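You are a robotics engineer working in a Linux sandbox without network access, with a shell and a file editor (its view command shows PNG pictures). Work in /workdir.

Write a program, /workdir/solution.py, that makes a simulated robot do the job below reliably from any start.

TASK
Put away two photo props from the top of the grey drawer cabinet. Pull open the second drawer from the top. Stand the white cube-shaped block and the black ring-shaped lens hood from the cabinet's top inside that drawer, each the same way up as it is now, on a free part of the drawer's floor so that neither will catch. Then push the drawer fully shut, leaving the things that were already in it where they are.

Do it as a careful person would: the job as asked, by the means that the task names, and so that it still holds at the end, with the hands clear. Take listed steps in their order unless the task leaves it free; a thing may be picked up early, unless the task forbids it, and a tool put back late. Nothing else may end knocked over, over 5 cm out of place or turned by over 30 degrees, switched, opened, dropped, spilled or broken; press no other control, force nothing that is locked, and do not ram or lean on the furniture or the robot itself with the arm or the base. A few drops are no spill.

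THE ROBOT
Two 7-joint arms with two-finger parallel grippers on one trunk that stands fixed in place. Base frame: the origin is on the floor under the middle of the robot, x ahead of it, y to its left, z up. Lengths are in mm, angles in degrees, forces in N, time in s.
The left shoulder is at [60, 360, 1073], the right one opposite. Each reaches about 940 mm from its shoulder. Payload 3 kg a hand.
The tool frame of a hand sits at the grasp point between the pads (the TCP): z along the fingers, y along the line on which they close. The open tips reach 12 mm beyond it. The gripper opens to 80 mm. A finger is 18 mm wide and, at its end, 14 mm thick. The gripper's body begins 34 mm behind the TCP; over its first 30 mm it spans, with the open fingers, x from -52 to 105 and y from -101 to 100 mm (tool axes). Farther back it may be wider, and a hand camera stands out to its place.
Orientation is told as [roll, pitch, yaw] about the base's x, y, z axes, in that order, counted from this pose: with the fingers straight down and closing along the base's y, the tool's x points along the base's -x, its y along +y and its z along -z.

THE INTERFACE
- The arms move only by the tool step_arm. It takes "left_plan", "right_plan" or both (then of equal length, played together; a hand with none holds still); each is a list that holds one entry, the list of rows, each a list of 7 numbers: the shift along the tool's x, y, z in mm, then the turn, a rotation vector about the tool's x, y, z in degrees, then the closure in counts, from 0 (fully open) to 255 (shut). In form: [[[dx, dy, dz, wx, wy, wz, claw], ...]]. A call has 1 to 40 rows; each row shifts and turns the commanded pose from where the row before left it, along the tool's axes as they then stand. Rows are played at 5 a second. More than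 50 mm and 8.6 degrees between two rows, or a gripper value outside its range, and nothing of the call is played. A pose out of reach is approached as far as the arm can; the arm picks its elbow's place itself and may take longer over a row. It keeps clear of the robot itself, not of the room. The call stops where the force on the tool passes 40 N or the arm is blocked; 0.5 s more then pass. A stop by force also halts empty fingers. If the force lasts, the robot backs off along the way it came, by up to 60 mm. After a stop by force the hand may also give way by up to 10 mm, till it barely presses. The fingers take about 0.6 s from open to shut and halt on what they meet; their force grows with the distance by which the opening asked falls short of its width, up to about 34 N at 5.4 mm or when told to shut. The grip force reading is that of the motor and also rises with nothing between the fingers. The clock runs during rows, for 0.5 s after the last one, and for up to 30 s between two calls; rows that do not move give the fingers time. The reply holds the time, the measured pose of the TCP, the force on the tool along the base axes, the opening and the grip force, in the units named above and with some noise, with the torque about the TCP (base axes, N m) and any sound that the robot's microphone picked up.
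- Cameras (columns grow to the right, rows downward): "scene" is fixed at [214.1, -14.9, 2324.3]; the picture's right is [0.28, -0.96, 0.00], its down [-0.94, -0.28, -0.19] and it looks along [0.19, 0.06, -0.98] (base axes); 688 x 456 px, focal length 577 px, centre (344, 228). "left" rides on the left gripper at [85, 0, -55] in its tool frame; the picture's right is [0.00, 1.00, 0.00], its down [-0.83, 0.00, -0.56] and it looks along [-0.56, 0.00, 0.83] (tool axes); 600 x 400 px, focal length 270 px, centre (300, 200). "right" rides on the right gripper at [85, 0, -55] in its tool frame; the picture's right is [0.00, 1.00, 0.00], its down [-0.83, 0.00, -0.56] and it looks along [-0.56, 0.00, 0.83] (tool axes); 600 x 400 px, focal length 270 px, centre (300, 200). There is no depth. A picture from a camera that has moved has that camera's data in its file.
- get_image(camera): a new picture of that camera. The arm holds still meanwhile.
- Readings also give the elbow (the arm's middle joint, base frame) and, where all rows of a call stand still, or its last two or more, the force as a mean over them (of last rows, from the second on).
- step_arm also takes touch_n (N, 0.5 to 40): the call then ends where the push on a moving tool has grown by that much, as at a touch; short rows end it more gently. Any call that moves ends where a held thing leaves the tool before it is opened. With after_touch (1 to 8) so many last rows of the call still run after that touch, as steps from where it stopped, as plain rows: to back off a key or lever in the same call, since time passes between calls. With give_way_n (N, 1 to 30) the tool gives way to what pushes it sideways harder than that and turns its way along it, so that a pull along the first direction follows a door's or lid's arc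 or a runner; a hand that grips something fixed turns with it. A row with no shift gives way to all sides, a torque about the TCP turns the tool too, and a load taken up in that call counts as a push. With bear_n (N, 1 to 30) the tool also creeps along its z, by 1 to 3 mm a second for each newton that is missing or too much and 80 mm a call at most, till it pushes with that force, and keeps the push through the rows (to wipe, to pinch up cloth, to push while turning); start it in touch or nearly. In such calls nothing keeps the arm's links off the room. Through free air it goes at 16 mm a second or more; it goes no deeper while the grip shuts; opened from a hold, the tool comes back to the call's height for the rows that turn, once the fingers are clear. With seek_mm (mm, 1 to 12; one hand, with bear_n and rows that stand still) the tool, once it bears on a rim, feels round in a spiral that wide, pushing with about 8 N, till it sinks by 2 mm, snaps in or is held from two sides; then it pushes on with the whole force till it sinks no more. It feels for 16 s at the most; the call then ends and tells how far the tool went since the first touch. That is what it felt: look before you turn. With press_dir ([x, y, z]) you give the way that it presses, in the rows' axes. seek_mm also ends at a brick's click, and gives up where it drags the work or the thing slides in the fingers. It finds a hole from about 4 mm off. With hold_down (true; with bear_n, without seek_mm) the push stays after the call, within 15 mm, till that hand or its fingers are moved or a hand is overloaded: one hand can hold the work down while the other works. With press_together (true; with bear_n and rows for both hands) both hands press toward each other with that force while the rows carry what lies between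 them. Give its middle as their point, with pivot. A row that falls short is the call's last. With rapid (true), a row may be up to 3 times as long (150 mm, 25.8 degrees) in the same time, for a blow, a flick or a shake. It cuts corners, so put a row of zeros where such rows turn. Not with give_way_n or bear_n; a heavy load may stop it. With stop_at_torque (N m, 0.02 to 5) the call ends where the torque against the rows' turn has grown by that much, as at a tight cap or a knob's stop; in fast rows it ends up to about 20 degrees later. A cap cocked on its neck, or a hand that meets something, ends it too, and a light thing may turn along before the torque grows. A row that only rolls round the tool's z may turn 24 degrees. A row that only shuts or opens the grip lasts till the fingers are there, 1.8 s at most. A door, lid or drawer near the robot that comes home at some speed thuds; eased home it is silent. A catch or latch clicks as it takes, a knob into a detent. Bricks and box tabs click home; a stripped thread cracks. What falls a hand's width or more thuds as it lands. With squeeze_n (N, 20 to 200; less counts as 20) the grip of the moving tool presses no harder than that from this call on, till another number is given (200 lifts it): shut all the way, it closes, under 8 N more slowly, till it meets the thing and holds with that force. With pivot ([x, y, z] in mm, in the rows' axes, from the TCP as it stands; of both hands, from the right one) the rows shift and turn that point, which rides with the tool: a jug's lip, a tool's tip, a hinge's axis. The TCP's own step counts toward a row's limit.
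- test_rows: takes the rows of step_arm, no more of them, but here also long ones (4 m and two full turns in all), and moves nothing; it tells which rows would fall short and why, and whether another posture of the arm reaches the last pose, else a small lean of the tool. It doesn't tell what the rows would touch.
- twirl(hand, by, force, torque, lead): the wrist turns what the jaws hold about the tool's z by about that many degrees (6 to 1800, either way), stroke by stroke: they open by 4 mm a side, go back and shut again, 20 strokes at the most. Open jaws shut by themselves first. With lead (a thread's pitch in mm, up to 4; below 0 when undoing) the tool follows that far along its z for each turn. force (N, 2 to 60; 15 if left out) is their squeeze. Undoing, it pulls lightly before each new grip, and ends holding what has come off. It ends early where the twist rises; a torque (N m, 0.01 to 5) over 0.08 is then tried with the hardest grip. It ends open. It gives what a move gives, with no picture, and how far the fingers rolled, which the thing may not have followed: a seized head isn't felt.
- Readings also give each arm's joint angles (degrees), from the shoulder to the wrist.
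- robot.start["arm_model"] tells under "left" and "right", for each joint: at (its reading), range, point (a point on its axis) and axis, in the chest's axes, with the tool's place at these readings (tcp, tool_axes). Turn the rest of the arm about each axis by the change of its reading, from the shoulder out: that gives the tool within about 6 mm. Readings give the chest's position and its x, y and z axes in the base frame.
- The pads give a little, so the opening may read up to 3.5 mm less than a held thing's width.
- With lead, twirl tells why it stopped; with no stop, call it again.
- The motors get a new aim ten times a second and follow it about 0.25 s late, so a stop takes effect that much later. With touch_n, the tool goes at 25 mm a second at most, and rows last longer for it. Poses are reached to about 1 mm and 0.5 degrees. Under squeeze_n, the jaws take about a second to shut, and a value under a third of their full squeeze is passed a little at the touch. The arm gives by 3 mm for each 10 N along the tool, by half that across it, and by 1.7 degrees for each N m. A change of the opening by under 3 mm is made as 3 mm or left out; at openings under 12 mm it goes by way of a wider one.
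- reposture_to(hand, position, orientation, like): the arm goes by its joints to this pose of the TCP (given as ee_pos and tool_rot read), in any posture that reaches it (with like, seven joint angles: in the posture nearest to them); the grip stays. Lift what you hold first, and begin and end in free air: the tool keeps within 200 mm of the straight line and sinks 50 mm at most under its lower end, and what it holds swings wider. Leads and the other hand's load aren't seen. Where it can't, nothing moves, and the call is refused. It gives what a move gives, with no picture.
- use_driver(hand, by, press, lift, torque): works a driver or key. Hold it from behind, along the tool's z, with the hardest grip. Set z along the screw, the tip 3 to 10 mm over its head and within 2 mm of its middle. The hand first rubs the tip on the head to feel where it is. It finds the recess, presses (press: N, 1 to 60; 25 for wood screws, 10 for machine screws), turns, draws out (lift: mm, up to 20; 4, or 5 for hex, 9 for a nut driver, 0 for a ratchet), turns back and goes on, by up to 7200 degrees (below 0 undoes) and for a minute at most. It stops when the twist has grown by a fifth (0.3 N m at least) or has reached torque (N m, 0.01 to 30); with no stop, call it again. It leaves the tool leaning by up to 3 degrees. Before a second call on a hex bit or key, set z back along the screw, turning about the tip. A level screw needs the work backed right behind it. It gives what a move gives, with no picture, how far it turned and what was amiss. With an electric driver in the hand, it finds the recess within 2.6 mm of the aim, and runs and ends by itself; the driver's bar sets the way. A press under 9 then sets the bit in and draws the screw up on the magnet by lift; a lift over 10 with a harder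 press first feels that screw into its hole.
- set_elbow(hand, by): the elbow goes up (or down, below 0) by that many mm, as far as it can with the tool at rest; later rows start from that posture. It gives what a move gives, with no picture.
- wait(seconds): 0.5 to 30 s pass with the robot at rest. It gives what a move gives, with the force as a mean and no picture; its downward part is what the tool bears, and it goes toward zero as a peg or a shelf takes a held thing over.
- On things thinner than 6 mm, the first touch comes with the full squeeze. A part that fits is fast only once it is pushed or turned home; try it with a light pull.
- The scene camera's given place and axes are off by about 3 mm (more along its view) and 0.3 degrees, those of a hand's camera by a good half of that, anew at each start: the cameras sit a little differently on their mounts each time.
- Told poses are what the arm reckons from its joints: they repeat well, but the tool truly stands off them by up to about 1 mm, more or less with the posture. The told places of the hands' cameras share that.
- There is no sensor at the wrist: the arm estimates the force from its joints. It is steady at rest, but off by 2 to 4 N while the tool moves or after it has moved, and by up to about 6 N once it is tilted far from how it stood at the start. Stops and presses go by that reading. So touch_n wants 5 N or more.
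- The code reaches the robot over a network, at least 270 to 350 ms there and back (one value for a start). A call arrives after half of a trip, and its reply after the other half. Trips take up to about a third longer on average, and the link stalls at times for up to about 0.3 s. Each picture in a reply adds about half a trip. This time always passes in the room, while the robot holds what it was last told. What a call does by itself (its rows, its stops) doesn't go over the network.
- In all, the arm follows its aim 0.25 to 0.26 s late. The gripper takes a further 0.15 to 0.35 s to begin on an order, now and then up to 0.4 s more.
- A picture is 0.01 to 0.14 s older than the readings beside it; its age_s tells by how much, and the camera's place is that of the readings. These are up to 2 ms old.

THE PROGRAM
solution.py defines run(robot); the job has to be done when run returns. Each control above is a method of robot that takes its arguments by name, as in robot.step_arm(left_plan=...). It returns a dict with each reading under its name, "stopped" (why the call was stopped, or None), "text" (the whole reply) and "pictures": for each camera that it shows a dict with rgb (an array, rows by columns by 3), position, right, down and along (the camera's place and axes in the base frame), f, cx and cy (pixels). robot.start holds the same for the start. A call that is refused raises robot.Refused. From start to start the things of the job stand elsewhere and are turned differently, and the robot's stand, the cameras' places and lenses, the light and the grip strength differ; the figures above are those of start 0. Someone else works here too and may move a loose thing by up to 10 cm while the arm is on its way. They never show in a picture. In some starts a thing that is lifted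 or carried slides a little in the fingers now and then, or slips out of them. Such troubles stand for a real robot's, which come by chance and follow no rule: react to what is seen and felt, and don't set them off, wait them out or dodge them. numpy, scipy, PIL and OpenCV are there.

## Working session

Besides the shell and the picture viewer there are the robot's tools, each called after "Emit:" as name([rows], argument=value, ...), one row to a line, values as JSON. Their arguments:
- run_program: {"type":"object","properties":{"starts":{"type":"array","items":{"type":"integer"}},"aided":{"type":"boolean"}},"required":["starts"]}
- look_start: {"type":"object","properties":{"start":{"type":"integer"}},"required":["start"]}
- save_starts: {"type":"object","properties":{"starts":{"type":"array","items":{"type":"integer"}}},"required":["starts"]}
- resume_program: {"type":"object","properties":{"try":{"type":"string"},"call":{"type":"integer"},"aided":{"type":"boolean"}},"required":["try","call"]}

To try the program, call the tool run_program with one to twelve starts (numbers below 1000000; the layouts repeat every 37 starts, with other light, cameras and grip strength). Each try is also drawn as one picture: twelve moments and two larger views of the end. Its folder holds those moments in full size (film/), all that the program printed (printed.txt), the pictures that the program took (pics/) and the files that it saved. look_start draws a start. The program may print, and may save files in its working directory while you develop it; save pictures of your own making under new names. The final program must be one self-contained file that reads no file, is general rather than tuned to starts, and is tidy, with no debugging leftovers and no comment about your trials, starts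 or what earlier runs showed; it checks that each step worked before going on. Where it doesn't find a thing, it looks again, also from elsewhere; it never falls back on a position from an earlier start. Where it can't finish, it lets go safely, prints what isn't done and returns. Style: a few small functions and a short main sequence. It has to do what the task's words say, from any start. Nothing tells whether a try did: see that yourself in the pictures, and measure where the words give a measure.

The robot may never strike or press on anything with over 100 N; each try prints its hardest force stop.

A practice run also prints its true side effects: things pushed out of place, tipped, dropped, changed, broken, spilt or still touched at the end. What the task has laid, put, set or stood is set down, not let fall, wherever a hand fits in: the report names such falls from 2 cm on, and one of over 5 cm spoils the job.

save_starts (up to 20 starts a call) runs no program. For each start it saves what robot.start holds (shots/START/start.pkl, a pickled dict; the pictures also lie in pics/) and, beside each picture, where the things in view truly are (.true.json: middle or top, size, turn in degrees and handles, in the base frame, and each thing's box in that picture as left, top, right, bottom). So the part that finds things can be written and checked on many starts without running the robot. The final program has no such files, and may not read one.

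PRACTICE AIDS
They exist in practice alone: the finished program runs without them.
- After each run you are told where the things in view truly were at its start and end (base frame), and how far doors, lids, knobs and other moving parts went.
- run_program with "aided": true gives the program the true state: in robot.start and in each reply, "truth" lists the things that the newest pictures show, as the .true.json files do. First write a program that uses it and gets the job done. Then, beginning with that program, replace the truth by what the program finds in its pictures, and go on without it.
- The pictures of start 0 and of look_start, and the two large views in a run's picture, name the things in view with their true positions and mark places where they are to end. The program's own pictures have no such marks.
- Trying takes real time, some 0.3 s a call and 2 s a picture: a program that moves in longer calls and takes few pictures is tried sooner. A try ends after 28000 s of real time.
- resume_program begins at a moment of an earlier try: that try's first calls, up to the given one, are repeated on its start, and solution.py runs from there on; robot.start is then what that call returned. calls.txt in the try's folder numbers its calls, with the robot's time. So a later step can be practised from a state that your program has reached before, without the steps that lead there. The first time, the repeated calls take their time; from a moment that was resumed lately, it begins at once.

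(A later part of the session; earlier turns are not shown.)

View /tmp/map.png

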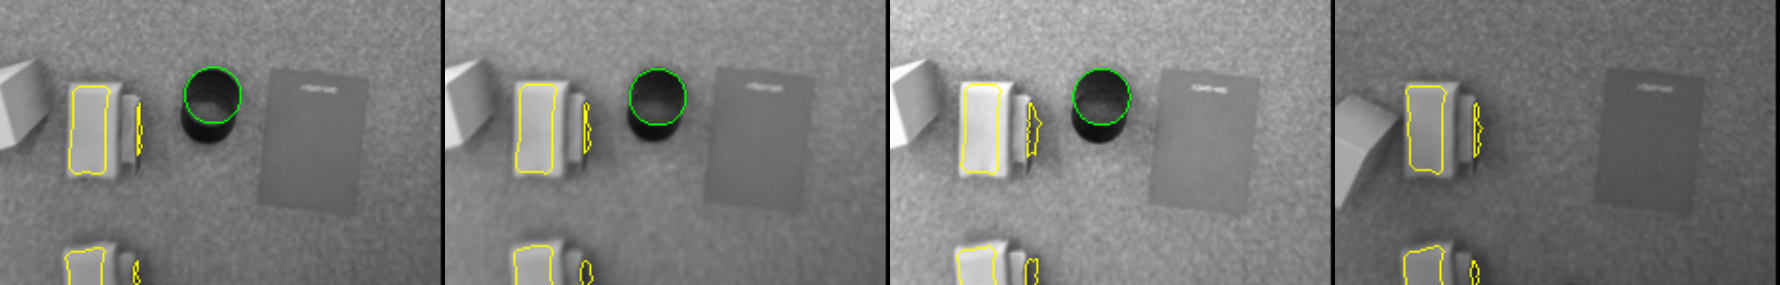

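```bash
cd /workdir; wc -l dev/prog.py; cat dev/prog.py | sed -n 1,480p
```

```text
954 dev/prog.py
"""Put the white block and the lens hood away in the cabinet's second drawer.

All places are in the cabinet's frame, which is found from its handles: the origin is on
the floor under the middle of the shut handles, x runs into the cabinet, y to the left.
"""
from collections import namedtuple
from itertools import product

import cv2
import numpy as np
from scipy import ndimage
from scipy.spatial.transform import Rotation

Prop = namedtuple("Prop", "name round foot head height grip_height")
BLOCK = Prop("white block", False, 35, 35, 70, 53)
HOOD = Prop("lens hood", True, 38, 31.5, 42, 30)
PROPS = (BLOCK, HOOD)

TOP, FLOOR = 870, 593                     # heights of the cabinet's top and the drawer's floor
BARS = (761, 625, 490, 355)               # heights of the handles, from the top down
BAR = BARS[1]
TOP_AREA = (15, 580, -290, 290)           # x from, x to, y from, y to
LOW, TALL = {TOP: 40, FLOOR: 52}, 190     # heights allowed for things that are only seen from above
LIKENESS = {TOP: 0.47, FLOOR: 0.37}       # the least score at which a prop counts as seen on a surface
AJAR = 100                                # how far out the drawer is where the hand turns on its handle
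WIDE = 280                                # how far out it must be at least to count as open
BRINK = 55                                # x of the last place where a prop can stand safely on the top
HOVER = 65                                # from this far over a grasp the hand has a last look
SAG = 12                                  # how far a carried prop may have slid down in the fingers
LIFT = 34                                 # a hand raised by this much is clear of the prop it held
TRUNK_FRONT = 163                         # base x of the edge of the robot's own mounting plate
CELL = 2.5                                # grain of the maps
RESTS = {"left": ([380, 260, 1220], 45, [50, -45, -22, 133, -15, 89, 85]),       # base position, yaw and joint
         "right": ([480, -520, 1200], 0, [0, -21, -19, 121, -7, 80, -15])}      # angles of a resting arm
FAR_REACH = ([560, 100, 1200], -165, [90, 0, -62, 100, 0, 80, -137])    # left hand turned, elbow off the shelves
PAD = np.array([(38.1, 25.6), (47.6, 25.6), (53.7, 37.5), (47.6, 48.7), (39.6, 48.7)])
PAD_DEPTH = 93                            # an open pad's outline (right, down) at this depth before its camera
OPEN, ASTRIDE, SHUT = 0, 150, 255         # closures: wide, loosely round a handle, gripping


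class Trouble(Exception):
    """A step did not go as planned."""


# ---------------------------------------------------------------- geometry

def flat(position, heading=0.0):
    """An upright frame."""
    frame = np.eye(4)
    frame[:3, :3] = Rotation.from_euler("z", heading, degrees=True).as_matrix()
    frame[:3, 3] = position
    return frame


def pitched(angle):
    frame = np.eye(4)
    frame[:3, :3] = Rotation.from_euler("y", -angle, degrees=True).as_matrix()
    return frame


def tool(position, heading=0.0, tilt=0.0):
    """A tool pose with the fingers down, swung by tilt toward the heading; the camera is behind."""
    return flat(position, heading) @ pitched(tilt) @ np.diag([-1.0, 1, -1, 1])


def frames(places):
    """The upright frame at a place (x, y, z, heading), or those at a stack of places."""
    result = np.tile(np.eye(4), (*places.shape[:-1], 1, 1))
    result[..., :3, :3] = Rotation.from_rotvec(places[..., 3:] * (0, 0, 1), degrees=True).as_matrix()
    result[..., :3, 3] = places[..., :3]
    return result


def shifted(pose, x=0.0, y=0.0, z=0.0):
    return flat((x, y, z)) @ pose


def carried(poses, points):
    """The points, given in the poses' own axes, for one pose or a stack of them."""
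    return points @ np.swapaxes(poses[..., :3, :3], -1, -2) + poses[..., None, :3, 3]


def grid(*axes):
    return np.array(list(product(*axes)), float)


def line(start, end, step=40.0, long_way=False):
    """Poses from start (left out) to end, each at most one row from the last."""
    turn = Rotation.from_matrix(end[:3, :3] @ start[:3, :3].T).as_rotvec()
    if long_way:
        turn *= 1 - 2 * np.pi / np.linalg.norm(turn)
    shift = end[:3, 3] - start[:3, 3]
    count = int(max(np.linalg.norm(shift) / step, np.degrees(np.linalg.norm(turn)) / 8)) + 1
    share = np.arange(1, count + 1)[:, None] / count
    poses = np.tile(np.eye(4), (count, 1, 1))
    poses[:, :3, :3] = Rotation.from_rotvec(share * turn).as_matrix() @ start[:3, :3]
    poses[:, :3, 3] = start[:3, 3] + share * shift
    return poses


def balls(xs, ys, zs, radius):
    return grid(xs, ys, zs, [radius])


# The open hand as balls (x, y, z, radius) in tool axes: fingers, body, sensor box, camera, wrist.
HAND = np.vstack([
    balls((-4, 4), (-47, 47), (5, -6), 8), balls((0,), (-56, 56), (-24,), 12),
    balls((-11, 11), np.linspace(-92, 92, 11), (-44, -70, -97), 11),
    balls((-44,), (-10, 10), (-51, -70), 9), balls((92,), (0,), (-60,), 19),
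    balls((45, 65), (0,), (-78,), 10), balls((0,), (-70, 70), (-128,), 22),
    balls((0,), (0,), (-140, -175, -210, -250), 47)])


def outline(prop, count=24):
    """Points round the prop's side, for a half width of one."""
    angle = np.arange(count) * 2 * np.pi / count
    ring = np.c_[np.cos(angle), np.sin(angle), np.zeros(count)]
    return ring if prop.round else ring / np.abs(ring).max(1, keepdims=True)


def hull(prop, count=24):
    """Points on the rims of the prop's foot and head."""
    return np.vstack([outline(prop, count) * prop.foot, outline(prop, count) * prop.head + (0, 0, prop.height)])


# ---------------------------------------------------------------- the room

class Room:
    """What the arms must keep clear of: the furniture as boxes, loose things as mapped patches."""

    def __init__(self):
        self.frame = np.eye(4)
        self.pulled = 0.0
        self.contents = None
        self.things = {TOP: [Patch(TOP_AREA, None, TOP, TALL)], FLOOR: []}

    def boxes(self):
        fixed = [(35, 600, -298, 298, 0, TOP), (5, 600, -300, 300, 838, TOP),
                 (595, 2000, -2000, 2000, 0, 3000),                     # wall
                 (145, 600, 365, 2000, 0, 3000),                        # shelves, and room for the elbow to stray
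                 (-2000, -150, -2000, -380, 0, 800)]                    # table
        fixed += [(-6, 35, -102, 102, z - 6, z + 6) for z in BARS if z != BAR]
        drawer = [(-6, 35, -102, 102, BAR - 6, BAR + 6), (35, 69, -297, 297, 561, 696),
                  (69, 540, -272, 272, 561, FLOOR),
                  (69, 540, -272, -255, 561, 690), (69, 540, 255, 272, 561, 690)]
        return np.vstack([fixed, np.array(drawer) - (self.pulled, self.pulled, 0, 0, 0, 0)])

    def drawer_area(self):
        return 75 - self.pulled, 30, -248, 248

    def clearance(self, points, radii=0.0, standing_on=None):
        """The least gap for each set of balls; the surface that they stand on does not count."""
        points = points.astype(np.float32)
        gap = np.full(points.shape[:-1], 200.0, np.float32)
        for box in self.boxes().astype(np.float32):
            if standing_on is None or box[5] > standing_on:
                out = np.maximum(np.maximum(box[::2] - points, points - box[1::2]), 0)
                gap = np.minimum(gap, np.sqrt(np.einsum("...i,...i", out, out)))
        for patch in sum(self.things.values(), []):
            gap = np.minimum(gap, patch.distance(points))
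        return (gap - radii).min(-1)


class Patch:
    """Things of one height on a surface: the cells of an area that they cover (None for all)."""

    def __init__(self, area, covered, level, height):
        self.corner = np.array([area[0], area[2]])
        self.bottom, self.top = level, level + height
        covered = np.ones(cells(area, level).shape[:2], bool) if covered is None else covered
        self.map = ndimage.distance_transform_edt(~covered) * CELL if covered.any() else covered + 1e3

    def distance(self, points):
        index = np.rint((points[..., :2] - self.corner) / CELL).astype(int)
        inside = np.clip(index, 0, np.array(self.map.shape) - 1)
        across = np.hypot(self.map[inside[..., 0], inside[..., 1]],
                          np.linalg.norm(index - inside, axis=-1) * CELL)
        up = np.maximum(np.maximum(points[..., 2] - self.top, self.bottom - points[..., 2]), 0)
        return np.hypot(across, up)


def cells(area, level):
    x, y = np.meshgrid(np.arange(area[0], area[1], CELL), np.arange(area[2], area[3], CELL), indexing="ij")
    return np.stack([x, y, np.full_like(x, level)], -1)


# ---------------------------------------------------------------- the arms

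Route = namedtuple("Route", "path joints ease")
NO_ROUTE = Route(None, None, -1.0)


class Arm:
    """One arm: its readings, a model of its joints, and checked moves."""

    def __init__(self, robot, side, room):
        self.robot, self.side, self.room = robot, side, room
        self.reply, self.closure, self.posture = robot.start, OPEN, RESTS[side]
        model, chest = robot.start["arm_model"][side], np.array(robot.start["chest position"])
        self.zero, self.limits = np.array(model["at"]), np.array(model["range"])
        self.pivots, self.axes = np.array(model["point"]) + chest, np.array(model["axis"])
        self.tcp = flat(model["tcp"] + chest)
        self.tcp[:3, :3] = Rotation.from_matrix(np.transpose(model["tool_axes"])).as_matrix()

    def read(self, name):
        return np.array(self.reply[f"{self.side}_{name}"])

    def pose(self):
        pose = tool(self.read("ee_pos"))
        pose[:3, :3] = Rotation.from_euler("xyz", self.read("tool_rot"), degrees=True).as_matrix() @ pose[:3, :3]
        return np.linalg.inv(self.room.frame) @ pose

    def joints(self):
        return self.read("joint angles")

    def shoulder(self):
        return carried(np.linalg.inv(self.room.frame), self.pivots[:1])[0]

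    def chain(self, joints):
        """The tool's pose, and a point and the direction of each joint's axis."""
        frame, pivots, axes = np.linalg.inv(self.room.frame), [], []
        for pivot, axis, angle in zip(self.pivots, self.axes, np.radians(joints - self.zero)):
            pivots.append(frame[:3, :3] @ pivot + frame[:3, 3])
            axes.append(frame[:3, :3] @ axis)
            frame[:3, :3] = frame[:3, :3] @ cv2.Rodrigues(axis * angle)[0]
            frame[:3, 3] = pivots[-1] - frame[:3, :3] @ pivot
        return frame @ self.tcp, np.array(pivots), np.array(axes)

    def margins(self, joints):
        """Degrees that are left before each joint's limits and before the elbow or the wrist is stretched."""
        return np.r_[joints - self.limits[:, 0] - 2, self.limits[:, 1] - joints - 2, joints[3] - 33, joints[5] - 2]

    def follow(self, joints, path):
        """The joint angles at the path's end, and the ease on the way: the least of the margins that it eats
        into, and of the links' gaps to the furniture. Under 0 it can't be done."""
        links, ease, at_first = [], 30.0, self.margins(joints)
        for goal in path:
            for _ in range(12):
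                pose, pivots, axes = self.chain(joints)
                error = np.r_[(goal[:3, 3] - pose[:3, 3]) / 300,
                              cv2.Rodrigues(goal[:3, :3] @ pose[:3, :3].T)[0].ravel()]
                if np.linalg.norm(error) < 0.004:
                    break
                jacobian = np.vstack([np.cross(axes, pose[:3, 3] - pivots).T / 300, axes.T])
                damped = jacobian @ jacobian.T + np.eye(6) / 500
                joints = joints + np.degrees(jacobian.T @ np.linalg.solve(damped, error))
            else:
                return joints, -1.0
            margins = self.margins(joints)
            ease = margins[margins < at_first - 2].min(initial=ease)
            if ease < 0:
                return joints, ease
            bend = pivots[4] + axes[4] * (axes[4] @ (pivots[3] - pivots[4]))
            forearm = np.linspace(0.5 * (bend + pivots[3]), pivots[4], 8)
            links.append(np.vstack([forearm, np.linspace(bend, pivots[4], 8)[1:], forearm[5:] - 65 * axes[5],
                                    pivots[2], pivots[3] + 55 * axes[3], pivots[3] - 55 * axes[3]]))
        return joints, min(ease, self.room.clearance(np.vstack(links), 62) - 5)

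    def route(self, joints, start, goals, load=None, via=()):
        """A clear way through the goals, straight or over what lies between, turning either way round."""
        first, ways, found = goals[0], [], []
        for rise in (0, 16, 33, 55, 85, 130, 220):
            height = max(start[2, 3], first[2, 3]) + rise
            ways.append([shifted(pose, z=height - pose[2, 3]) for pose in (start, *via, first)] + list(goals))
        if load is None:
            ways.insert(0, [start, *goals])
        turned = np.trace(start[:3, :3].T @ first[:3, :3]) < 2
        for long_way in (False, True)[:1 + turned]:
            for corners in ways:
                legs = list(zip([start, *corners], corners, [False, long_way] + [False] * len(corners)))
                fine = np.vstack([line(a, b, 10, around) for a, b, around in legs])
                gaps = self.room.clearance(carried(fine, HAND[:, :3]), HAND[:, 3])
                if load is not None:
                    gaps = np.minimum(gaps, self.room.clearance(carried(fine, load)))
                if gaps.min() < min(12, gaps[0] - 1, gaps[-1] - 1):
                    continue
                path = np.vstack([line(a, b, 45, around) for a, b, around in legs if not np.allclose(a, b)] or [fine])
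                found.append(Route(path, *self.follow(joints, path)))
                break
            if found and found[-1].ease > 12:
                break
        return max(found, key=lambda route: route.ease, default=NO_ROUTE)

    def rows(self, path):
        steps = np.linalg.inv(np.vstack([self.pose()[None], path[:-1]])) @ path
        turns = Rotation.from_matrix(steps[:, :3, :3]).as_rotvec(degrees=True)
        return [[*shift, *turn, self.closure] for shift, turn in zip(steps[:, :3, 3].tolist(), turns.tolist())]

    def can_play(self, path):
        """Whether the robot itself finds these poses in reach and clear of its own body."""
        reply = self.robot.test_rows(**{f"{self.side}_plan": [self.rows(np.array(path))]})
        return f"{self.side} hand would fall short" not in reply

    def play(self, path, **options):
        """Runs through the poses; tells whether it got through without a stop."""
        for first in range(0, len(path), 40):
            rows = self.rows(path[first:first + 40])
            self.reply = self.robot.step_arm(**{f"{self.side}_plan": [rows]}, **options)
            if self.reply["stopped"]:
                return False
        return True

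    def move(self, path, **options):
        if not self.play(path, **options):
            raise Trouble(self.reply["stopped"])
        if np.linalg.norm(self.pose()[:3, 3] - path[-1][:3, 3]) > (15 if "give_way_n" in options else 6):
            raise Trouble(f"the {self.side} arm fell short")

    def retrace(self, path):
        """Goes back to the beginning of a path on which the hand was stopped."""
        apart = np.linalg.norm((path - self.pose()) * (50, 50, 50, 1), axis=(1, 2))
        back = path[:max(apart.argmin(), 1)][::-1]
        self.play(np.vstack([line(self.pose(), back[0]), back[1:]]))

    def slide(self, end, step=25.0, **options):
        self.move(line(self.pose(), end, step), **options)

    def go(self, end):
        route = self.route(self.joints(), self.pose(), [end])
        if route.ease < 0:
            raise Trouble(f"there is no clear way for the {self.side} arm")
        self.move(route.path)

    def rest(self, posture=None):
        """Swings the raised arm into its resting posture, or into the given one."""
        position, yaw, joints = self.posture = posture or RESTS[self.side]
        self.reply = self.robot.reposture_to(hand=self.side, position=position, orientation=[0, 0, yaw], like=joints)
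        if self.reply["stopped"]:
            raise Trouble(self.reply["stopped"])

    def park(self):
        """Comes to rest by way of where it set out, along a checked route if there is one, else straight up."""
        position, yaw, _ = self.posture
        start = self.pose()
        route = self.route(self.joints(), start, [np.linalg.inv(self.room.frame) @ tool(position, yaw)])
        self.play(route.path if route.ease >= 0 else line(start, shifted(start, z=max(1120 - start[2, 3], 1))))
        self.rest()

    def grip(self, closure, **options):
        """Sets the fingers and returns their gap."""
        self.closure = closure
        self.play(np.array([self.pose()] * 2), **options)
        return float(self.read("finger_gap"))

    def look(self):
        return View(self.robot.get_image(camera=self.side)["pictures"][self.side], self.room.frame)

    def look_from(self, eye, target):
        """Aims the part of the picture above the fingers at the target, from as near the eye as it can."""
        for share in (0, 0.08, 0.16, 0.24, 0.32):
            point = eye + share * (self.shoulder() - eye) * (0.3, 1, 0)
            tilt = np.degrees(np.arctan2(target[0] - point[0], point[2] - target[2])) - 22
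            route = self.route(self.joints(), self.pose(), [tool(point, 0, tilt) @ flat((-85, 0, 55))])
            if route.ease >= 0:
                self.move(route.path)
                return self.look()
        raise Trouble("no viewpoint is in reach")


# ---------------------------------------------------------------- seeing

class View:
    """A picture as log brightness of its weakest colour, which can be read at points in the room."""

    def __init__(self, picture, frame):
        axes = np.array([picture["right"], picture["down"], picture["along"]]) @ frame[:3, :3]
        self.eye = (picture["position"] - frame[:3, 3]) @ frame[:3, :3] + camera_offset(picture) @ axes
        lens = np.array([[picture["f"], 0, picture["cx"] - 0.5], [0, picture["f"], picture["cy"] - 0.5], [0, 0, 1]])
        self.matrix = (lens @ axes).T.astype(np.float32)
        self.image = np.log(cv2.GaussianBlur(picture["rgb"].min(2).astype(np.float32), (0, 0), 0.7) + 8)
        row, column = np.indices(self.image.shape)
        side = np.abs(column - picture["cx"])
        self.image[(row > 260) & (side > 84) & (side < row * 1.15 - 140)] = np.nan      # the fingers

    def at(self, points):
        """Brightness at the points; NaN where the picture does not show them."""
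        ray = (points - self.eye).astype(np.float32) @ self.matrix
        pixel = ray[..., :2] / np.maximum(ray[..., 2:], 1e-3)
        values = cv2.remap(self.image, pixel.reshape(len(points), -1, 2), None, cv2.INTER_LINEAR,
                           borderMode=cv2.BORDER_CONSTANT, borderValue=np.nan)
        return values.reshape(points.shape[:-1])

    def contrast(self, poses, points, offsets):
        """For each pose and point, how much brighter it is against the offset than along it."""
        return self.at(carried(poses, points - offsets)) - self.at(carried(poses, points + offsets))


def camera_offset(picture):
    """How far a hand's camera sits off its mount (right, down, along), from where it sees the open pads."""
    grey = np.log(cv2.GaussianBlur(picture["rgb"].mean(2).astype(np.float32), (0, 0), 1) + 8)
    edges, sides = np.linspace(PAD[:-1], PAD[1:], 8)[1:-1], np.diff(PAD, axis=0)
    outward = sides[:, ::-1] * (1, -1) / np.linalg.norm(sides, axis=1, keepdims=True)
    offset = np.zeros(3)
    for step, reach in ((1, 1.0), (0.15, 0.5)):
        tries = offset + grid(*[np.arange(-8, 9) * step] * 3)
        points = np.reshape([edges + reach * outward, edges - reach * outward], (2, 1, -1, 2))
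        rays = (np.concatenate([points, points * (-1, 1)], 2) - tries[:, None, :2]) / (PAD_DEPTH - tries[:, None, 2:])
        pixels = np.float32(rays * picture["f"] + (picture["cx"] - 0.5, picture["cy"] - 0.5))
        outside, inside = (cv2.remap(grey, each, None, cv2.INTER_LINEAR) for each in pixels)
        offset = tries[np.tanh(outside - inside).sum(1).argmax()]
    return offset


def bar_match(heights):
    """Evidence, and its weight, for the edges of bright handles at these heights."""
    sides = grid([0], np.linspace(-95, 95, 12), heights, (-1, 1))
    ends = grid((-2, 0, 2), (-101, 101), heights, (1, 2))

    def match(view, poses, blur):
        half = sides[:, 3:] * (5.5 + blur / 2, 0, 0)
        step = np.hstack([view.contrast(poses, sides[:, :3] + half, half),
                          view.contrast(poses, ends[:, :3], ends[:, 3:] * np.sign(ends[:, 1:2]) * (0, blur, 0))])
        return step / (np.abs(step) + 0.3), np.ones_like(step)
    return match


def eyes(view, poses):
    """The camera's place in each of the poses' own axes."""
    return np.einsum("ni,nij->nj", view.eye - poses[:, :3, 3], poses[:, :3, :3])


def hood_match(view, poses, blur):
    """Evidence, and its weight, for a dark outline along the near half of the foot and the far half of the head."""
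    ring = outline(HOOD, 36)
    facing = eyes(view, poses) @ (ring + (0, 0, (HOOD.foot - HOOD.head) / HOOD.height)).T > HOOD.foot
    step = view.contrast(poses, hull(HOOD, 36), np.vstack([ring, ring]) * blur * np.resize([0.4, 1.4, 0.9], (72, 1)))
    return -step / (np.abs(step) + 0.3), np.hstack([facing, ~facing])


def block_match(view, poses, blur):
    """Evidence, and its weight, for straight edges where the camera would see the block's."""
    sides, up, size = outline(BLOCK, 4), np.array([0, 0, 1.0]), BLOCK.foot
    beside = np.cross(up, sides)
    middles = (size - 0.5) * np.vstack([sides - up, sides + up, sides + beside]) + size * up
    along = np.repeat(np.vstack([beside, beside, 0 * sides + up]), 7, 0)
    across = np.repeat(np.vstack([sides - up / 2, sides + up / 2, (sides + beside) * 0.8]), 7, 0)
    points = np.repeat(middles, 7, 0) + along * np.resize(np.linspace(-0.8, 0.8, 7), (84, 1)) * size
    reach = blur * np.resize([0.4, 1.3, 0.8], (84, 1))
    crossing, running = (np.abs(view.contrast(poses, points, way * reach)) for way in (across, along))
    facing = eyes(view, poses) @ sides.T > size
    weights = np.hstack([facing, 1 - facing * 0.5, 0.7 * (facing ^ np.roll(facing, -1, 1))])
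    return (crossing - running) / (crossing + running + 0.03), np.repeat(weights, 7, 1)


def scores(match, views, places, blur):
    """How well the views bear out each place (x, y, z, heading), at most one."""
    result = []
    for part in np.array_split(places, len(places) // 4000 + 1):
        poses = frames(part)
        total = seen = possible = 0
        for view in views:
            value, weight = match(view, poses, blur)
            total = total + np.nansum(value * weight, 1)
            seen = seen + (weight * np.isfinite(value)).sum(1)
            possible = possible + weight.sum(1)
        result.append(total / np.maximum(seen, 0.6 * possible))
    return np.concatenate(result)


def search(match, views, places, turning):
    """The score of the best of the places, and that place refined."""
    rough, found = scores(match, views, places, 5.0), []
    for _ in range(8):
        place = places[rough.argmax()]
        rough[np.linalg.norm((places - place) * (1, 1, 1, 1.6), axis=1) < 25] = -1
        for step, blur in ((3, 4.0), (2, 3.0), (1.2, 2.5), (0.7, 2.0), (0.3, 1.5)):
            steps = np.arange(-2, 3) * step
            nearby = place + grid(steps, steps, [0], steps * turning if turning else [0])
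            place = nearby[scores(match, views, nearby, blur).argmax()]
        found.append((scores(match, views, place[None], 2.5)[0], place))
    return max(found, key=lambda item: item[0])


def find_prop(prop, views, area, level, taken=None):
    """The prop's best likeness in the area, off what is taken: its merit (over 0 if it counts) and place."""
    places = grid(np.arange(area[0] + 15, area[1] - 15, 6), np.arange(area[2] + 15, area[3] - 15, 6),
                  [level], [0] if prop.round else np.arange(0, 90, 10))
    if taken:
        places = places[taken.distance(places[:, :3]) > 20]
    score, place = search(hood_match if prop.round else block_match, views, places, 0 if prop.round else 1)
```

```bash
cd /workdir; sed -n 480,960p dev/prog.py
```

```text
    score, place = search(hood_match if prop.round else block_match, views, places, 0 if prop.round else 1)
    return score - LIKENESS[level], place


def silhouette(view, prop, place, area):
    """The cells of the area that the prop hides from this view."""
    rays = carried(frames(place), hull(prop)) - view.eye
    points = view.eye + rays * (place[2] - view.eye[2]) / rays[:, 2:]
    mask = np.zeros(cells(area, 0).shape[:2], np.uint8)
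    corners = np.rint((points[:, 1::-1] - (area[2], area[0])) / CELL).astype(np.int32)
    return ndimage.binary_dilation(cv2.fillConvexPoly(mask, cv2.convexHull(corners), 1), iterations=4)


def map_things(views, area, level, props):
    """Which cells of a surface are covered by something dark, and which by anything but the props."""
    points = cells(area, level)
    dark = covered = behind = np.ones(points.shape[:2], bool)
    for view in views:
        image = view.at(points)
        shaded = np.any([0 * behind] + [silhouette(view, *each, area) for each in props.items()], 0)
        hidden = np.isnan(image) | shaded
        image[hidden] = np.nanmedian(image)
        coarse = ndimage.median_filter(image[::6, ::6], 17, mode="reflect")
        image -= cv2.resize(coarse, image.shape[::-1])
        if level == TOP:        # pale things show against the speckled top, thin rims against the plain floor
            faint = ndimage.binary_opening(cv2.GaussianBlur(image, (0, 0), 2) > 0.2, iterations=3)
        else:
            faint = ndimage.binary_fill_holes(ndimage.black_tophat(image, 5) > 0.15)
        black = ndimage.binary_fill_holes(ndimage.binary_closing(image < -0.45, iterations=2))
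        dark = dark & (ndimage.binary_fill_holes(image < -0.75) | hidden)
        covered = covered & (black | faint | hidden)
        behind = behind & shaded
    blobs, _ = ndimage.label(covered & ~behind, np.ones((3, 3)))
    shadow = footprint(BLOCK, props[BLOCK], area, 25) if BLOCK in props else blobs < 0
    sizes = np.bincount(blobs.ravel(), ~shadow.ravel())     # specks and the block's own shadow are no things
    return ndimage.binary_opening(dark & ~behind, iterations=6), (blobs > 0) & (sizes[blobs] > 12)


def footprint(prop, place, area, margin=0.0):
    """The cells of the area that the prop stands on."""
    own = (cells(area, place[2]) - place[:3]) @ flat((0, 0, 0), place[3])[:3, :3]
    return np.linalg.norm(own, 2 if prop.round else np.inf, axis=-1) < prop.foot + margin


def find_cabinet(left, right):
    """Sets the room's frame from the four handles: roughly from afar, then from in front of them."""
    room = left.room
    right.rest()
    left.rest()
    points = grid(np.arange(360, 900, 6), np.arange(-700, 300, 25), [0])
    places = np.vstack([np.c_[carried(flat((0, 0, 0), heading), points), np.full(len(points), heading)]
                        for heading in range(-10, 101, 5)])
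    for position, heading in (((400, 0, 1200), 45), ((350, 150, 1150), 10), ((500, -100, 1150), 70)):
        left.slide(tool(position, heading), 40)
        score, place = search(bar_match(BARS), [left.look()], places, 0.6)
        if score > 0.4:
            room.frame = frames(place)
            place = find_bars(left, BARS, 0.0)
            room.frame = room.frame @ frames(place)
            return
    raise Trouble("the cabinet's handles were not found")


def find_bars(arm, heights, pulled):
    """The place of these handles, looked for about so far out."""
    places = grid(np.arange(-60, 60, 4) - pulled, np.arange(-30, 31, 10), [0], (-3, 0, 3))
    for aside in (0, 80, -60):
        view = arm.look_from((-min(pulled + 170, 330), aside, 960), (-pulled, aside, BAR))
        score, place = search(bar_match(heights), [view], places, 0.4)
        if score > 0.25:
            return place
    raise Trouble("the drawer's handle was not found")


def survey(arm, aside):
    """Two views each of the drawer's floor and the cabinet's top."""
    arm.park()
    views = {FLOOR: [arm.look_from((-200, y + aside, 1020), (-150, y, FLOOR)) for y in (140, -60)],
             TOP: [arm.look_from((-100, y + aside, 1320), (185, y, TOP)) for y in (30, 210)]}
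    arm.park()
    return views


def find_props(room, views):
    """The places of the props that are seen standing on the top or, beside what was there before, in the drawer."""
    places = {}
    for prop in PROPS:
        found = [find_prop(prop, views[TOP], TOP_AREA, TOP)]
        if room.contents:
            found.append(find_prop(prop, views[FLOOR], room.drawer_area(), FLOOR, room.contents))
        merit, place = max(found, key=lambda item: item[0])
        if merit > 0:
            places[prop] = place
    return places


def note_things(room, views, places, wanted):
    """Maps both surfaces. The props get their own heights, and the wanted one is left out."""
    for level, area in ((TOP, TOP_AREA), (FLOOR, room.drawer_area())):
        here = {prop: place for prop, place in places.items() if place[2] == level}
        dark, covered = map_things(views[level], area, level, here)
        room.things[level] = [Patch(area, covered, level, LOW[level])]
        room.things[level] += [Patch(area, footprint(prop, place, area), level, prop.height)
                               for prop, place in here.items() if prop is not wanted]
        if level == TOP:
            room.things[TOP].append(Patch(area, ndimage.binary_dilation(dark, iterations=4), TOP, TALL))
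    room.contents = room.contents or room.things[FLOOR][0]
    room.things[FLOOR].append(room.contents)


# ---------------------------------------------------------------- planning

Plan = namedtuple("Plan", "merit arm tilt place spot")


def hold_of(prop, tilt):
    """The tool's pose in the prop's frame: over its middle, as far as a tilted hand can get there."""
    if prop.round:
        return tool((0, 0, prop.grip_height), 0, tilt)
    beyond = tilt - np.clip(tilt, -30, 30)
    return tool((-0.6 * beyond, 0, prop.grip_height + 0.45 * np.clip(abs(tilt) - 20, 0, 10)), 0, tilt)


def hand_gaps(room, poses, rises):
    points = np.concatenate([carried(poses, HAND[:, :3]) + (0, 0, rise) for rise in rises], -2)
    return room.clearance(points, np.tile(HAND[:, 3], len(rises)))


def picks(arm, prop, place, hold):
    """The two best ways round to take the prop with this hold: merit, place, joint angles."""
    headings = np.arange(0, 360, 15) if prop.round else place[3] + np.arange(0, 360, 90)
    places = grid(*place[:3, None], headings)
    grasps, options = frames(places) @ hold, []
    for turned, grasp, gap in zip(places, grasps, hand_gaps(arm.room, grasps, (0, 30, HOVER))):
        if gap > 4 and np.linalg.norm(carried(grasp, np.array([[0, 0, -207]])) - arm.shoulder()) < 815:
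            route = arm.route(arm.joints(), arm.pose(), [shifted(grasp, z=HOVER), grasp])
            if route.ease >= 0:
                twist = abs(route.joints[6] - arm.limits[6].mean())
                options.append((min(gap, 20) + min(route.ease, 25) - 0.02 * twist, turned, route.joints))
    return sorted(options, key=lambda option: -option[0])[:1 if prop.round else 2]


def drawer_spots(room, prop, later):
    """Free places on the drawer's floor and their merits; a later prop is left room in front."""
    area = room.drawer_area()
    points = grid(np.arange(area[0] + 30, -5, 6), np.arange(area[2] + 30, area[3] - 30, 10), [FLOOR])
    free = room.clearance(points[:, None], standing_on=FLOOR)
    points, free = points[free > prop.foot + 6], free[free > prop.foot + 6]
    spots = np.array([(*point, heading) for point in points for heading in range(-180, 180, 20)]).reshape(-1, 4)
    gaps = np.minimum(*[room.clearance(carried(frames(places), hull(prop)), standing_on=FLOOR)
                        for places in (spots, mouths(spots))])
    if later:
        apart = carried(np.linalg.inv(frames(spots)), points)
        apart = np.linalg.norm(np.maximum(np.abs(apart) - prop.foot, 0), axis=-1)
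        left_over = np.where(points[:, 0] < spots[:, :1] - 60, np.minimum(apart, free) - later.foot, 0)
        gaps = np.minimum(gaps, left_over.max(1, initial=0) - 5)
    return spots[gaps > 6], 2 * np.minimum(gaps[gaps > 6], 25)


def mouths(spots):
    """The places from which a prop is led level to its spots: in the drawer, clear of the handle above."""
    result = spots + (0, 0, LIFT, 0)
    result[..., 0] = np.where(spots[..., 2] == FLOOR, np.minimum(spots[..., 0], -70), spots[..., 0])
    return result


def nearer_spots(arm, prop, place):
    """Free places on the top from which this arm can take the prop from straight above."""
    points = grid(np.arange(80, 500, 25), np.arange(-220, 221, 25), [TOP])
    away = np.linalg.norm(points[:, :2] - place[:2], axis=1)
    near = np.linalg.norm(points[:, :2] - arm.shoulder()[:2], axis=1) < 770
    gaps = arm.room.clearance(points[:, None], standing_on=TOP) - prop.foot * (1 if prop.round else 1.42)
    keep = near & (gaps > 20) & (away > 40) & (away < 320)
    merits = 0.4 * np.minimum(gaps, 80) - 0.1 * away - 0.03 * points[:, 0]
    turns = (0, -30, 30, -60, 60)
    spots = np.array([(*point, place[3] + turn) for point in points[keep] for turn in turns]).reshape(-1, 4)
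    return spots, np.repeat(merits[keep], len(turns)) - np.tile(np.abs(turns), keep.sum()) * 0.1


def way_in(spot, hold):
    """The tool's poses at the spot's mouth, over the spot and on it."""
    return frames(np.array([mouths(spot), spot + (0, 0, LIFT, 0), spot])) @ hold


def carry_route(arm, joints, prop, hold, lifted, spot):
    """The way of the loaded hand from just over its grasp to just over the spot. It turns while the prop is
    low over the top and crosses the edge squarely, so that a prop that slips is likely to land flat."""
    poses = way_in(spot, hold)
    brink = [flat((BRINK, spot[1], TOP), spot[3]) @ hold] if spot[2] < TOP < lifted[2, 3] else []
    load = carried(np.linalg.inv(hold), np.vstack([hull(prop), outline(prop) * prop.foot - (0, 0, SAG)]))
    route = arm.route(joints, lifted, poses[:2], load, brink)
    return route if route.ease < 0 else route._replace(ease=min(route.ease, arm.follow(route.joints, poses[2:])[1]))


def fitting(room, hold, spots, merits):
    """The spots where there is room for the hand with this hold, and their merits."""
    gaps = np.full(len(spots), 14.0)
    for places, rise in [(spots, 0), (spots, LIFT)] + [(mouths(spots), rise) for rise in range(0, 275, 25)]:
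        free = gaps > 4
        if free.any():
            gaps[free] = np.minimum(gaps[free], hand_gaps(room, frames(places[free]) @ hold, [rise]))
    return spots[gaps > 4], (merits + 2.5 * gaps)[gaps > 4]


def best_spot(arm, joints, prop, hold, lifted, spots, merits):
    """The best of the spots that the arm can carry the prop to: merit, spot."""
    best = (-np.inf, None)
    for _ in range(16):
        if len(spots) == 0 or merits.max() + 25 <= best[0]:
            break
        spot = spots[merits.argmax()]
        ease = carry_route(arm, joints, prop, hold, lifted, spot).ease
        if ease >= 0 and merits.max() + min(ease, 25) > best[0]:
            best = (merits.max() + min(ease, 25), spot)
        others = (spots[:, 3] != spot[3]) | (np.linalg.norm(spots[:, :2] - spot[:2], axis=1) > 60)
        spots, merits = spots[others], merits[others]
    return best


def plan_move(left, right, prop, place, later, failed):
    """Straight into the drawer if the hand fits there, else first to a handier place on the top; or None."""
    spots = drawer_spots(left.room, prop, later)
    barred = [(plan.arm, plan.tilt) for plan in failed if np.linalg.norm(plan.place[:3] - place[:3]) < 15]
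    for arm, direct in ((left, True), (left, False), (right, False)):
        plans = []
        for tilt in (0, 10, -10, 20, -20, 30, -30) + (() if direct else (38, -38, 46, -46, -54)):
            hold = hold_of(prop, tilt)
            for merit, turned, joints in [] if (arm, tilt) in barred else picks(arm, prop, place, hold):
                choice = fitting(arm.room, hold, *(spots if direct else nearer_spots(left, prop, turned)))
                more, spot = best_spot(arm, joints, prop, hold, shifted(frames(turned) @ hold, z=LIFT), *choice)
                if spot is not None:
                    plans.append(Plan(merit + more - 0.4 * abs(tilt), arm, tilt, turned, spot))
        if plans or place[2] == FLOOR or len(spots[0]) == 0:
            break
    return max(plans, key=lambda plan: plan.merit, default=None)


# ---------------------------------------------------------------- steps

def on_handle(arm, dip):
    """The hand's pose on the handle, the fingers dipping by that angle; toward the shoulder if that is far."""
    along = np.clip(arm.shoulder()[1] - 650, 0, 45)
    return flat((-arm.room.pulled, along, BAR)) @ pitched(90 - dip) @ tool((0, 0, 2), -90, 10)


def close_on_handle(arm):
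    if not 7 < arm.grip(SHUT, give_way_n=4, squeeze_n=20) < 16:
        raise Trouble("the fingers missed the handle")


def take_handle(arm):
    wide = arm.room.pulled > AJAR
    grasp = on_handle(arm, 43 if wide else 25)
    arm.go(shifted(grasp @ flat((0, 0, -45)), x=-15, z=130) if wide else shifted(grasp, x=-130, z=60))
    arm.closure = ASTRIDE
    arm.slide(grasp @ flat((0, 0, -35)))
    arm.slide(grasp, 5, touch_n=9)
    close_on_handle(arm)


def roll_on_handle(arm, angle):
    """Swings the hand round the bar: steeper to clear the robot's body, flatter to clear the cabinet."""
    run_drawer(arm, AJAR + 10)
    arm.grip(200)
    bar = flat((arm.pose() @ flat((0, 0, 2)))[:3, 3])
    arm.slide(bar @ pitched(-angle) @ np.linalg.inv(bar) @ arm.pose())
    close_on_handle(arm)


def run_drawer(arm, pulled):
    """Slides the held drawer until it is so far out; it stops where something catches."""
    start, inward = arm.pose(), arm.room.pulled - pulled
    try:
        arm.slide(shifted(start, x=inward), 14, give_way_n=8, touch_n=20 if inward > 0 else 30)
    finally:
        arm.room.pulled -= arm.pose()[0, 3] - start[0, 3]
    if not 7 < arm.read("finger_gap") < 16:
        raise Trouble("the handle slipped out of the fingers")


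def leave_handle(arm):
    if arm.closure != OPEN:
        arm.grip(ASTRIDE)
        arm.slide(arm.pose() @ flat((0, 0, -35)))
        arm.slide(shifted(arm.pose(), *((-10, 0, 130) if arm.room.pulled > AJAR else (-90, 0, 50))))
        arm.grip(OPEN)


def free_travel(room):
    """How far the drawer can come out before its front would meet the robot's own plate."""
    return max((pulled for pulled in range(0, 401, 10)
                if carried(room.frame, grid([35 - pulled], (-297, 297), [0]))[:, 0].min() > TRUNK_FRONT + 9), default=0)


def pull(arm):
    """Draws the held drawer out as far as the arm can go and the robot's body leaves room."""
    room = arm.room
    if room.pulled <= AJAR:
        roll_on_handle(arm, 18)
    for pulled in range(free_travel(room), WIDE, -10):
        end = shifted(arm.pose(), x=room.pulled - pulled)
        away = end @ flat((0, 0, -40))
        if arm.can_play([end, away, shifted(away, x=-10, z=130)]):
            return run_drawer(arm, pulled)
    raise Trouble("the arm cannot draw it out far enough")


def push(arm):
    """Eases the held drawer home until it meets its stop."""
    room = arm.room
    if room.pulled > AJAR:
        roll_on_handle(arm, -18)
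    run_drawer(arm, min(15, room.pulled))
    arm.play(line(arm.pose(), shifted(arm.pose(), x=room.pulled + 12), 2), touch_n=12)
    room.pulled = 0.0


def work_drawer(arm, stroke, least, most):
    """Makes the stroke until the handle is seen to be between so far out."""
    room = arm.room
    room.things[FLOOR] = []
    for attempt in range(4):
        room.pulled = -find_bars(arm, [BAR], room.pulled)[0]
        if attempt and least < room.pulled < most:
            return
        if attempt == 3:
            raise Trouble(f"the drawer stays {room.pulled:.0f} mm out")
        try:
            take_handle(arm)
            stroke(arm)
        except Trouble as trouble:
            print(f"drawer: {trouble}")
        leave_handle(arm)


def open_drawer(arm):
    if free_travel(arm.room) <= WIDE:
        raise Trouble("the robot's own mounting plate stands in the drawer's way")
    work_drawer(arm, pull, WIDE, 460)


def look_again(arm, prop, place):
    """The prop's place as the hand sees it from close by, with the heading that is nearest to the given one."""
    area = (place[0] - 35, place[0] + 35, place[1] - 35, place[1] + 35)
    merit, seen = find_prop(prop, [arm.look()], area, place[2])
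    seen[3] = place[3] + (0 if prop.round else (seen[3] - place[3] + 45) % 90 - 45)
    if merit < 0 or np.linalg.norm(seen[:2] - place[:2]) > 14 or abs(seen[3] - place[3]) > 10:
        raise Trouble("it is no longer where it was seen")
    return seen


def holds(arm, prop):
    return 2 * prop.head - 8 < arm.read("finger_gap") < 2 * prop.foot + 3 and arm.read("finger_force") > 8


def take(plan, prop):
    """Closes the fingers on the prop; returns the hold as it came out."""
    arm, hold = plan.arm, hold_of(prop, plan.tilt)
    arm.go(shifted(frames(plan.place) @ hold, z=HOVER))
    frame = frames(look_again(arm, prop, plan.place))
    arm.slide(shifted(frame @ hold, z=HOVER - 10))
    arm.slide(frame @ hold, 5, touch_n=7)
    arm.grip(SHUT, squeeze_n=200)
    if not holds(arm, prop):
        raise Trouble("the fingers missed it")
    hold = np.linalg.inv(frame) @ arm.pose()
    hold[1, 3] = 0
    return hold


def carry(arm, prop, hold, spot):
    """Lifts the prop and brings it just over the spot; tells whether it is still in the fingers."""
    lifted = shifted(arm.pose(), z=LIFT)
    path, _, ease = carry_route(arm, arm.joints(), prop, hold, lifted, spot)
    if ease < 0:
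        raise Trouble("there is no clear way to carry it")
    path = np.vstack([line(arm.pose(), lifted, 12), path])
    try:
        arm.move(path)
    except Trouble:
        if holds(arm, prop):
            arm.retrace(path)
            raise
    return holds(arm, prop)


def touch_down(arm, depth):
    """Lowers the hand by up to that much; tells whether something stopped it."""
    return not arm.play(line(arm.pose(), shifted(arm.pose(), z=-depth), 3), touch_n=7)


def set_down(arm, hold, spot):
    """Lowers the prop till it touches, lets go and draws back."""
    if not touch_down(arm, LIFT + 10):
        raise Trouble("it met no floor")
    arm.grip(OPEN)
    mouth, over, _ = way_in(spot, hold)
    arm.move(np.vstack([line(arm.pose(), over, 10), line(over, mouth, 15), line(mouth, shifted(mouth, z=40))]))


def let_go(arm, prop):
    """Ends a move that went wrong: sets down what is still held, and lifts the open hand away."""
    if arm.closure == SHUT and holds(arm, prop):
        touch_down(arm, 400)
    arm.grip(OPEN)
    arm.play(line(arm.pose(), shifted(arm.pose(), z=LIFT), 10), touch_n=10)


def move_prop(plan, prop, failed):
    """Carries out the plan and tells whether the prop was set down. A plan that can't be kept to is noted."""
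    arm = plan.arm
    try:
        hold = take(plan, prop)
        if carry(arm, prop, hold, plan.spot):
            set_down(arm, hold, plan.spot)
            return True
        print(f"{prop.name}: it slipped out of the fingers")
    except (Trouble, arm.robot.Refused) as trouble:
        print(f"{prop.name}: {trouble}")
        failed.append(plan)
    let_go(arm, prop)
    return False


def stands_free(room, prop, place):
    return place[2] == FLOOR and room.contents.distance(carried(frames(place), hull(prop))).min() > 0


def stow_props(left, right):
    """Looks, moves the first prop that is not yet stowed, and so on till both are seen in the drawer."""
    room, asides, placed, failed = left.room, [0, 70, -70], set(), []
    for _ in range(20):
        views = survey(left, asides[0])
        places = find_props(room, views)
        free = {prop for prop, place in places.items() if stands_free(room, prop, place)}
        waiting = [prop for prop in PROPS if prop not in placed & free]
        if not waiting:
            return
        prop, later, plan = *(waiting + [None])[:2], None
        if prop in places and len(failed) < 6:
            note_things(room, views, places, prop)
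            plan = plan_move(left, right, prop, places[prop], later, failed)
            if not plan and places[prop][2] == TOP:
                left.rest(FAR_REACH)
                plan = plan_move(left, right, prop, places[prop], later, failed)
        if plan:
            placed = placed | {prop} if move_prop(plan, prop, failed) else placed - {prop}
            if plan.arm is right:
                right.park()
        elif prop in free:
            placed.add(prop)
        elif len(asides) > 1:
            asides.pop(0)
        else:
            raise Trouble(f"the {prop.name} " + ("cannot be moved there" if prop in places else "is not to be seen"))
    raise Trouble("too many moves went wrong")


def run(robot):
    room = Room()
    left, right = Arm(robot, "left", room), Arm(robot, "right", room)
    steps = {"finding the cabinet": lambda: find_cabinet(left, right),
             "opening the drawer": lambda: open_drawer(left),
             "standing the props in it": lambda: stow_props(left, right),
             "shutting the drawer": lambda: work_drawer(left, push, -10, 5),
             "drawing the hand back": left.park}
    for done, step in enumerate(steps.values()):
        try:
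            step()
        except (Trouble, robot.Refused) as trouble:
            print(f"Not done: {', '.join(list(steps)[done:])} ({trouble})")
            for arm in (left, right):
                if arm.closure != OPEN:
                    arm.grip(OPEN)
            return
```

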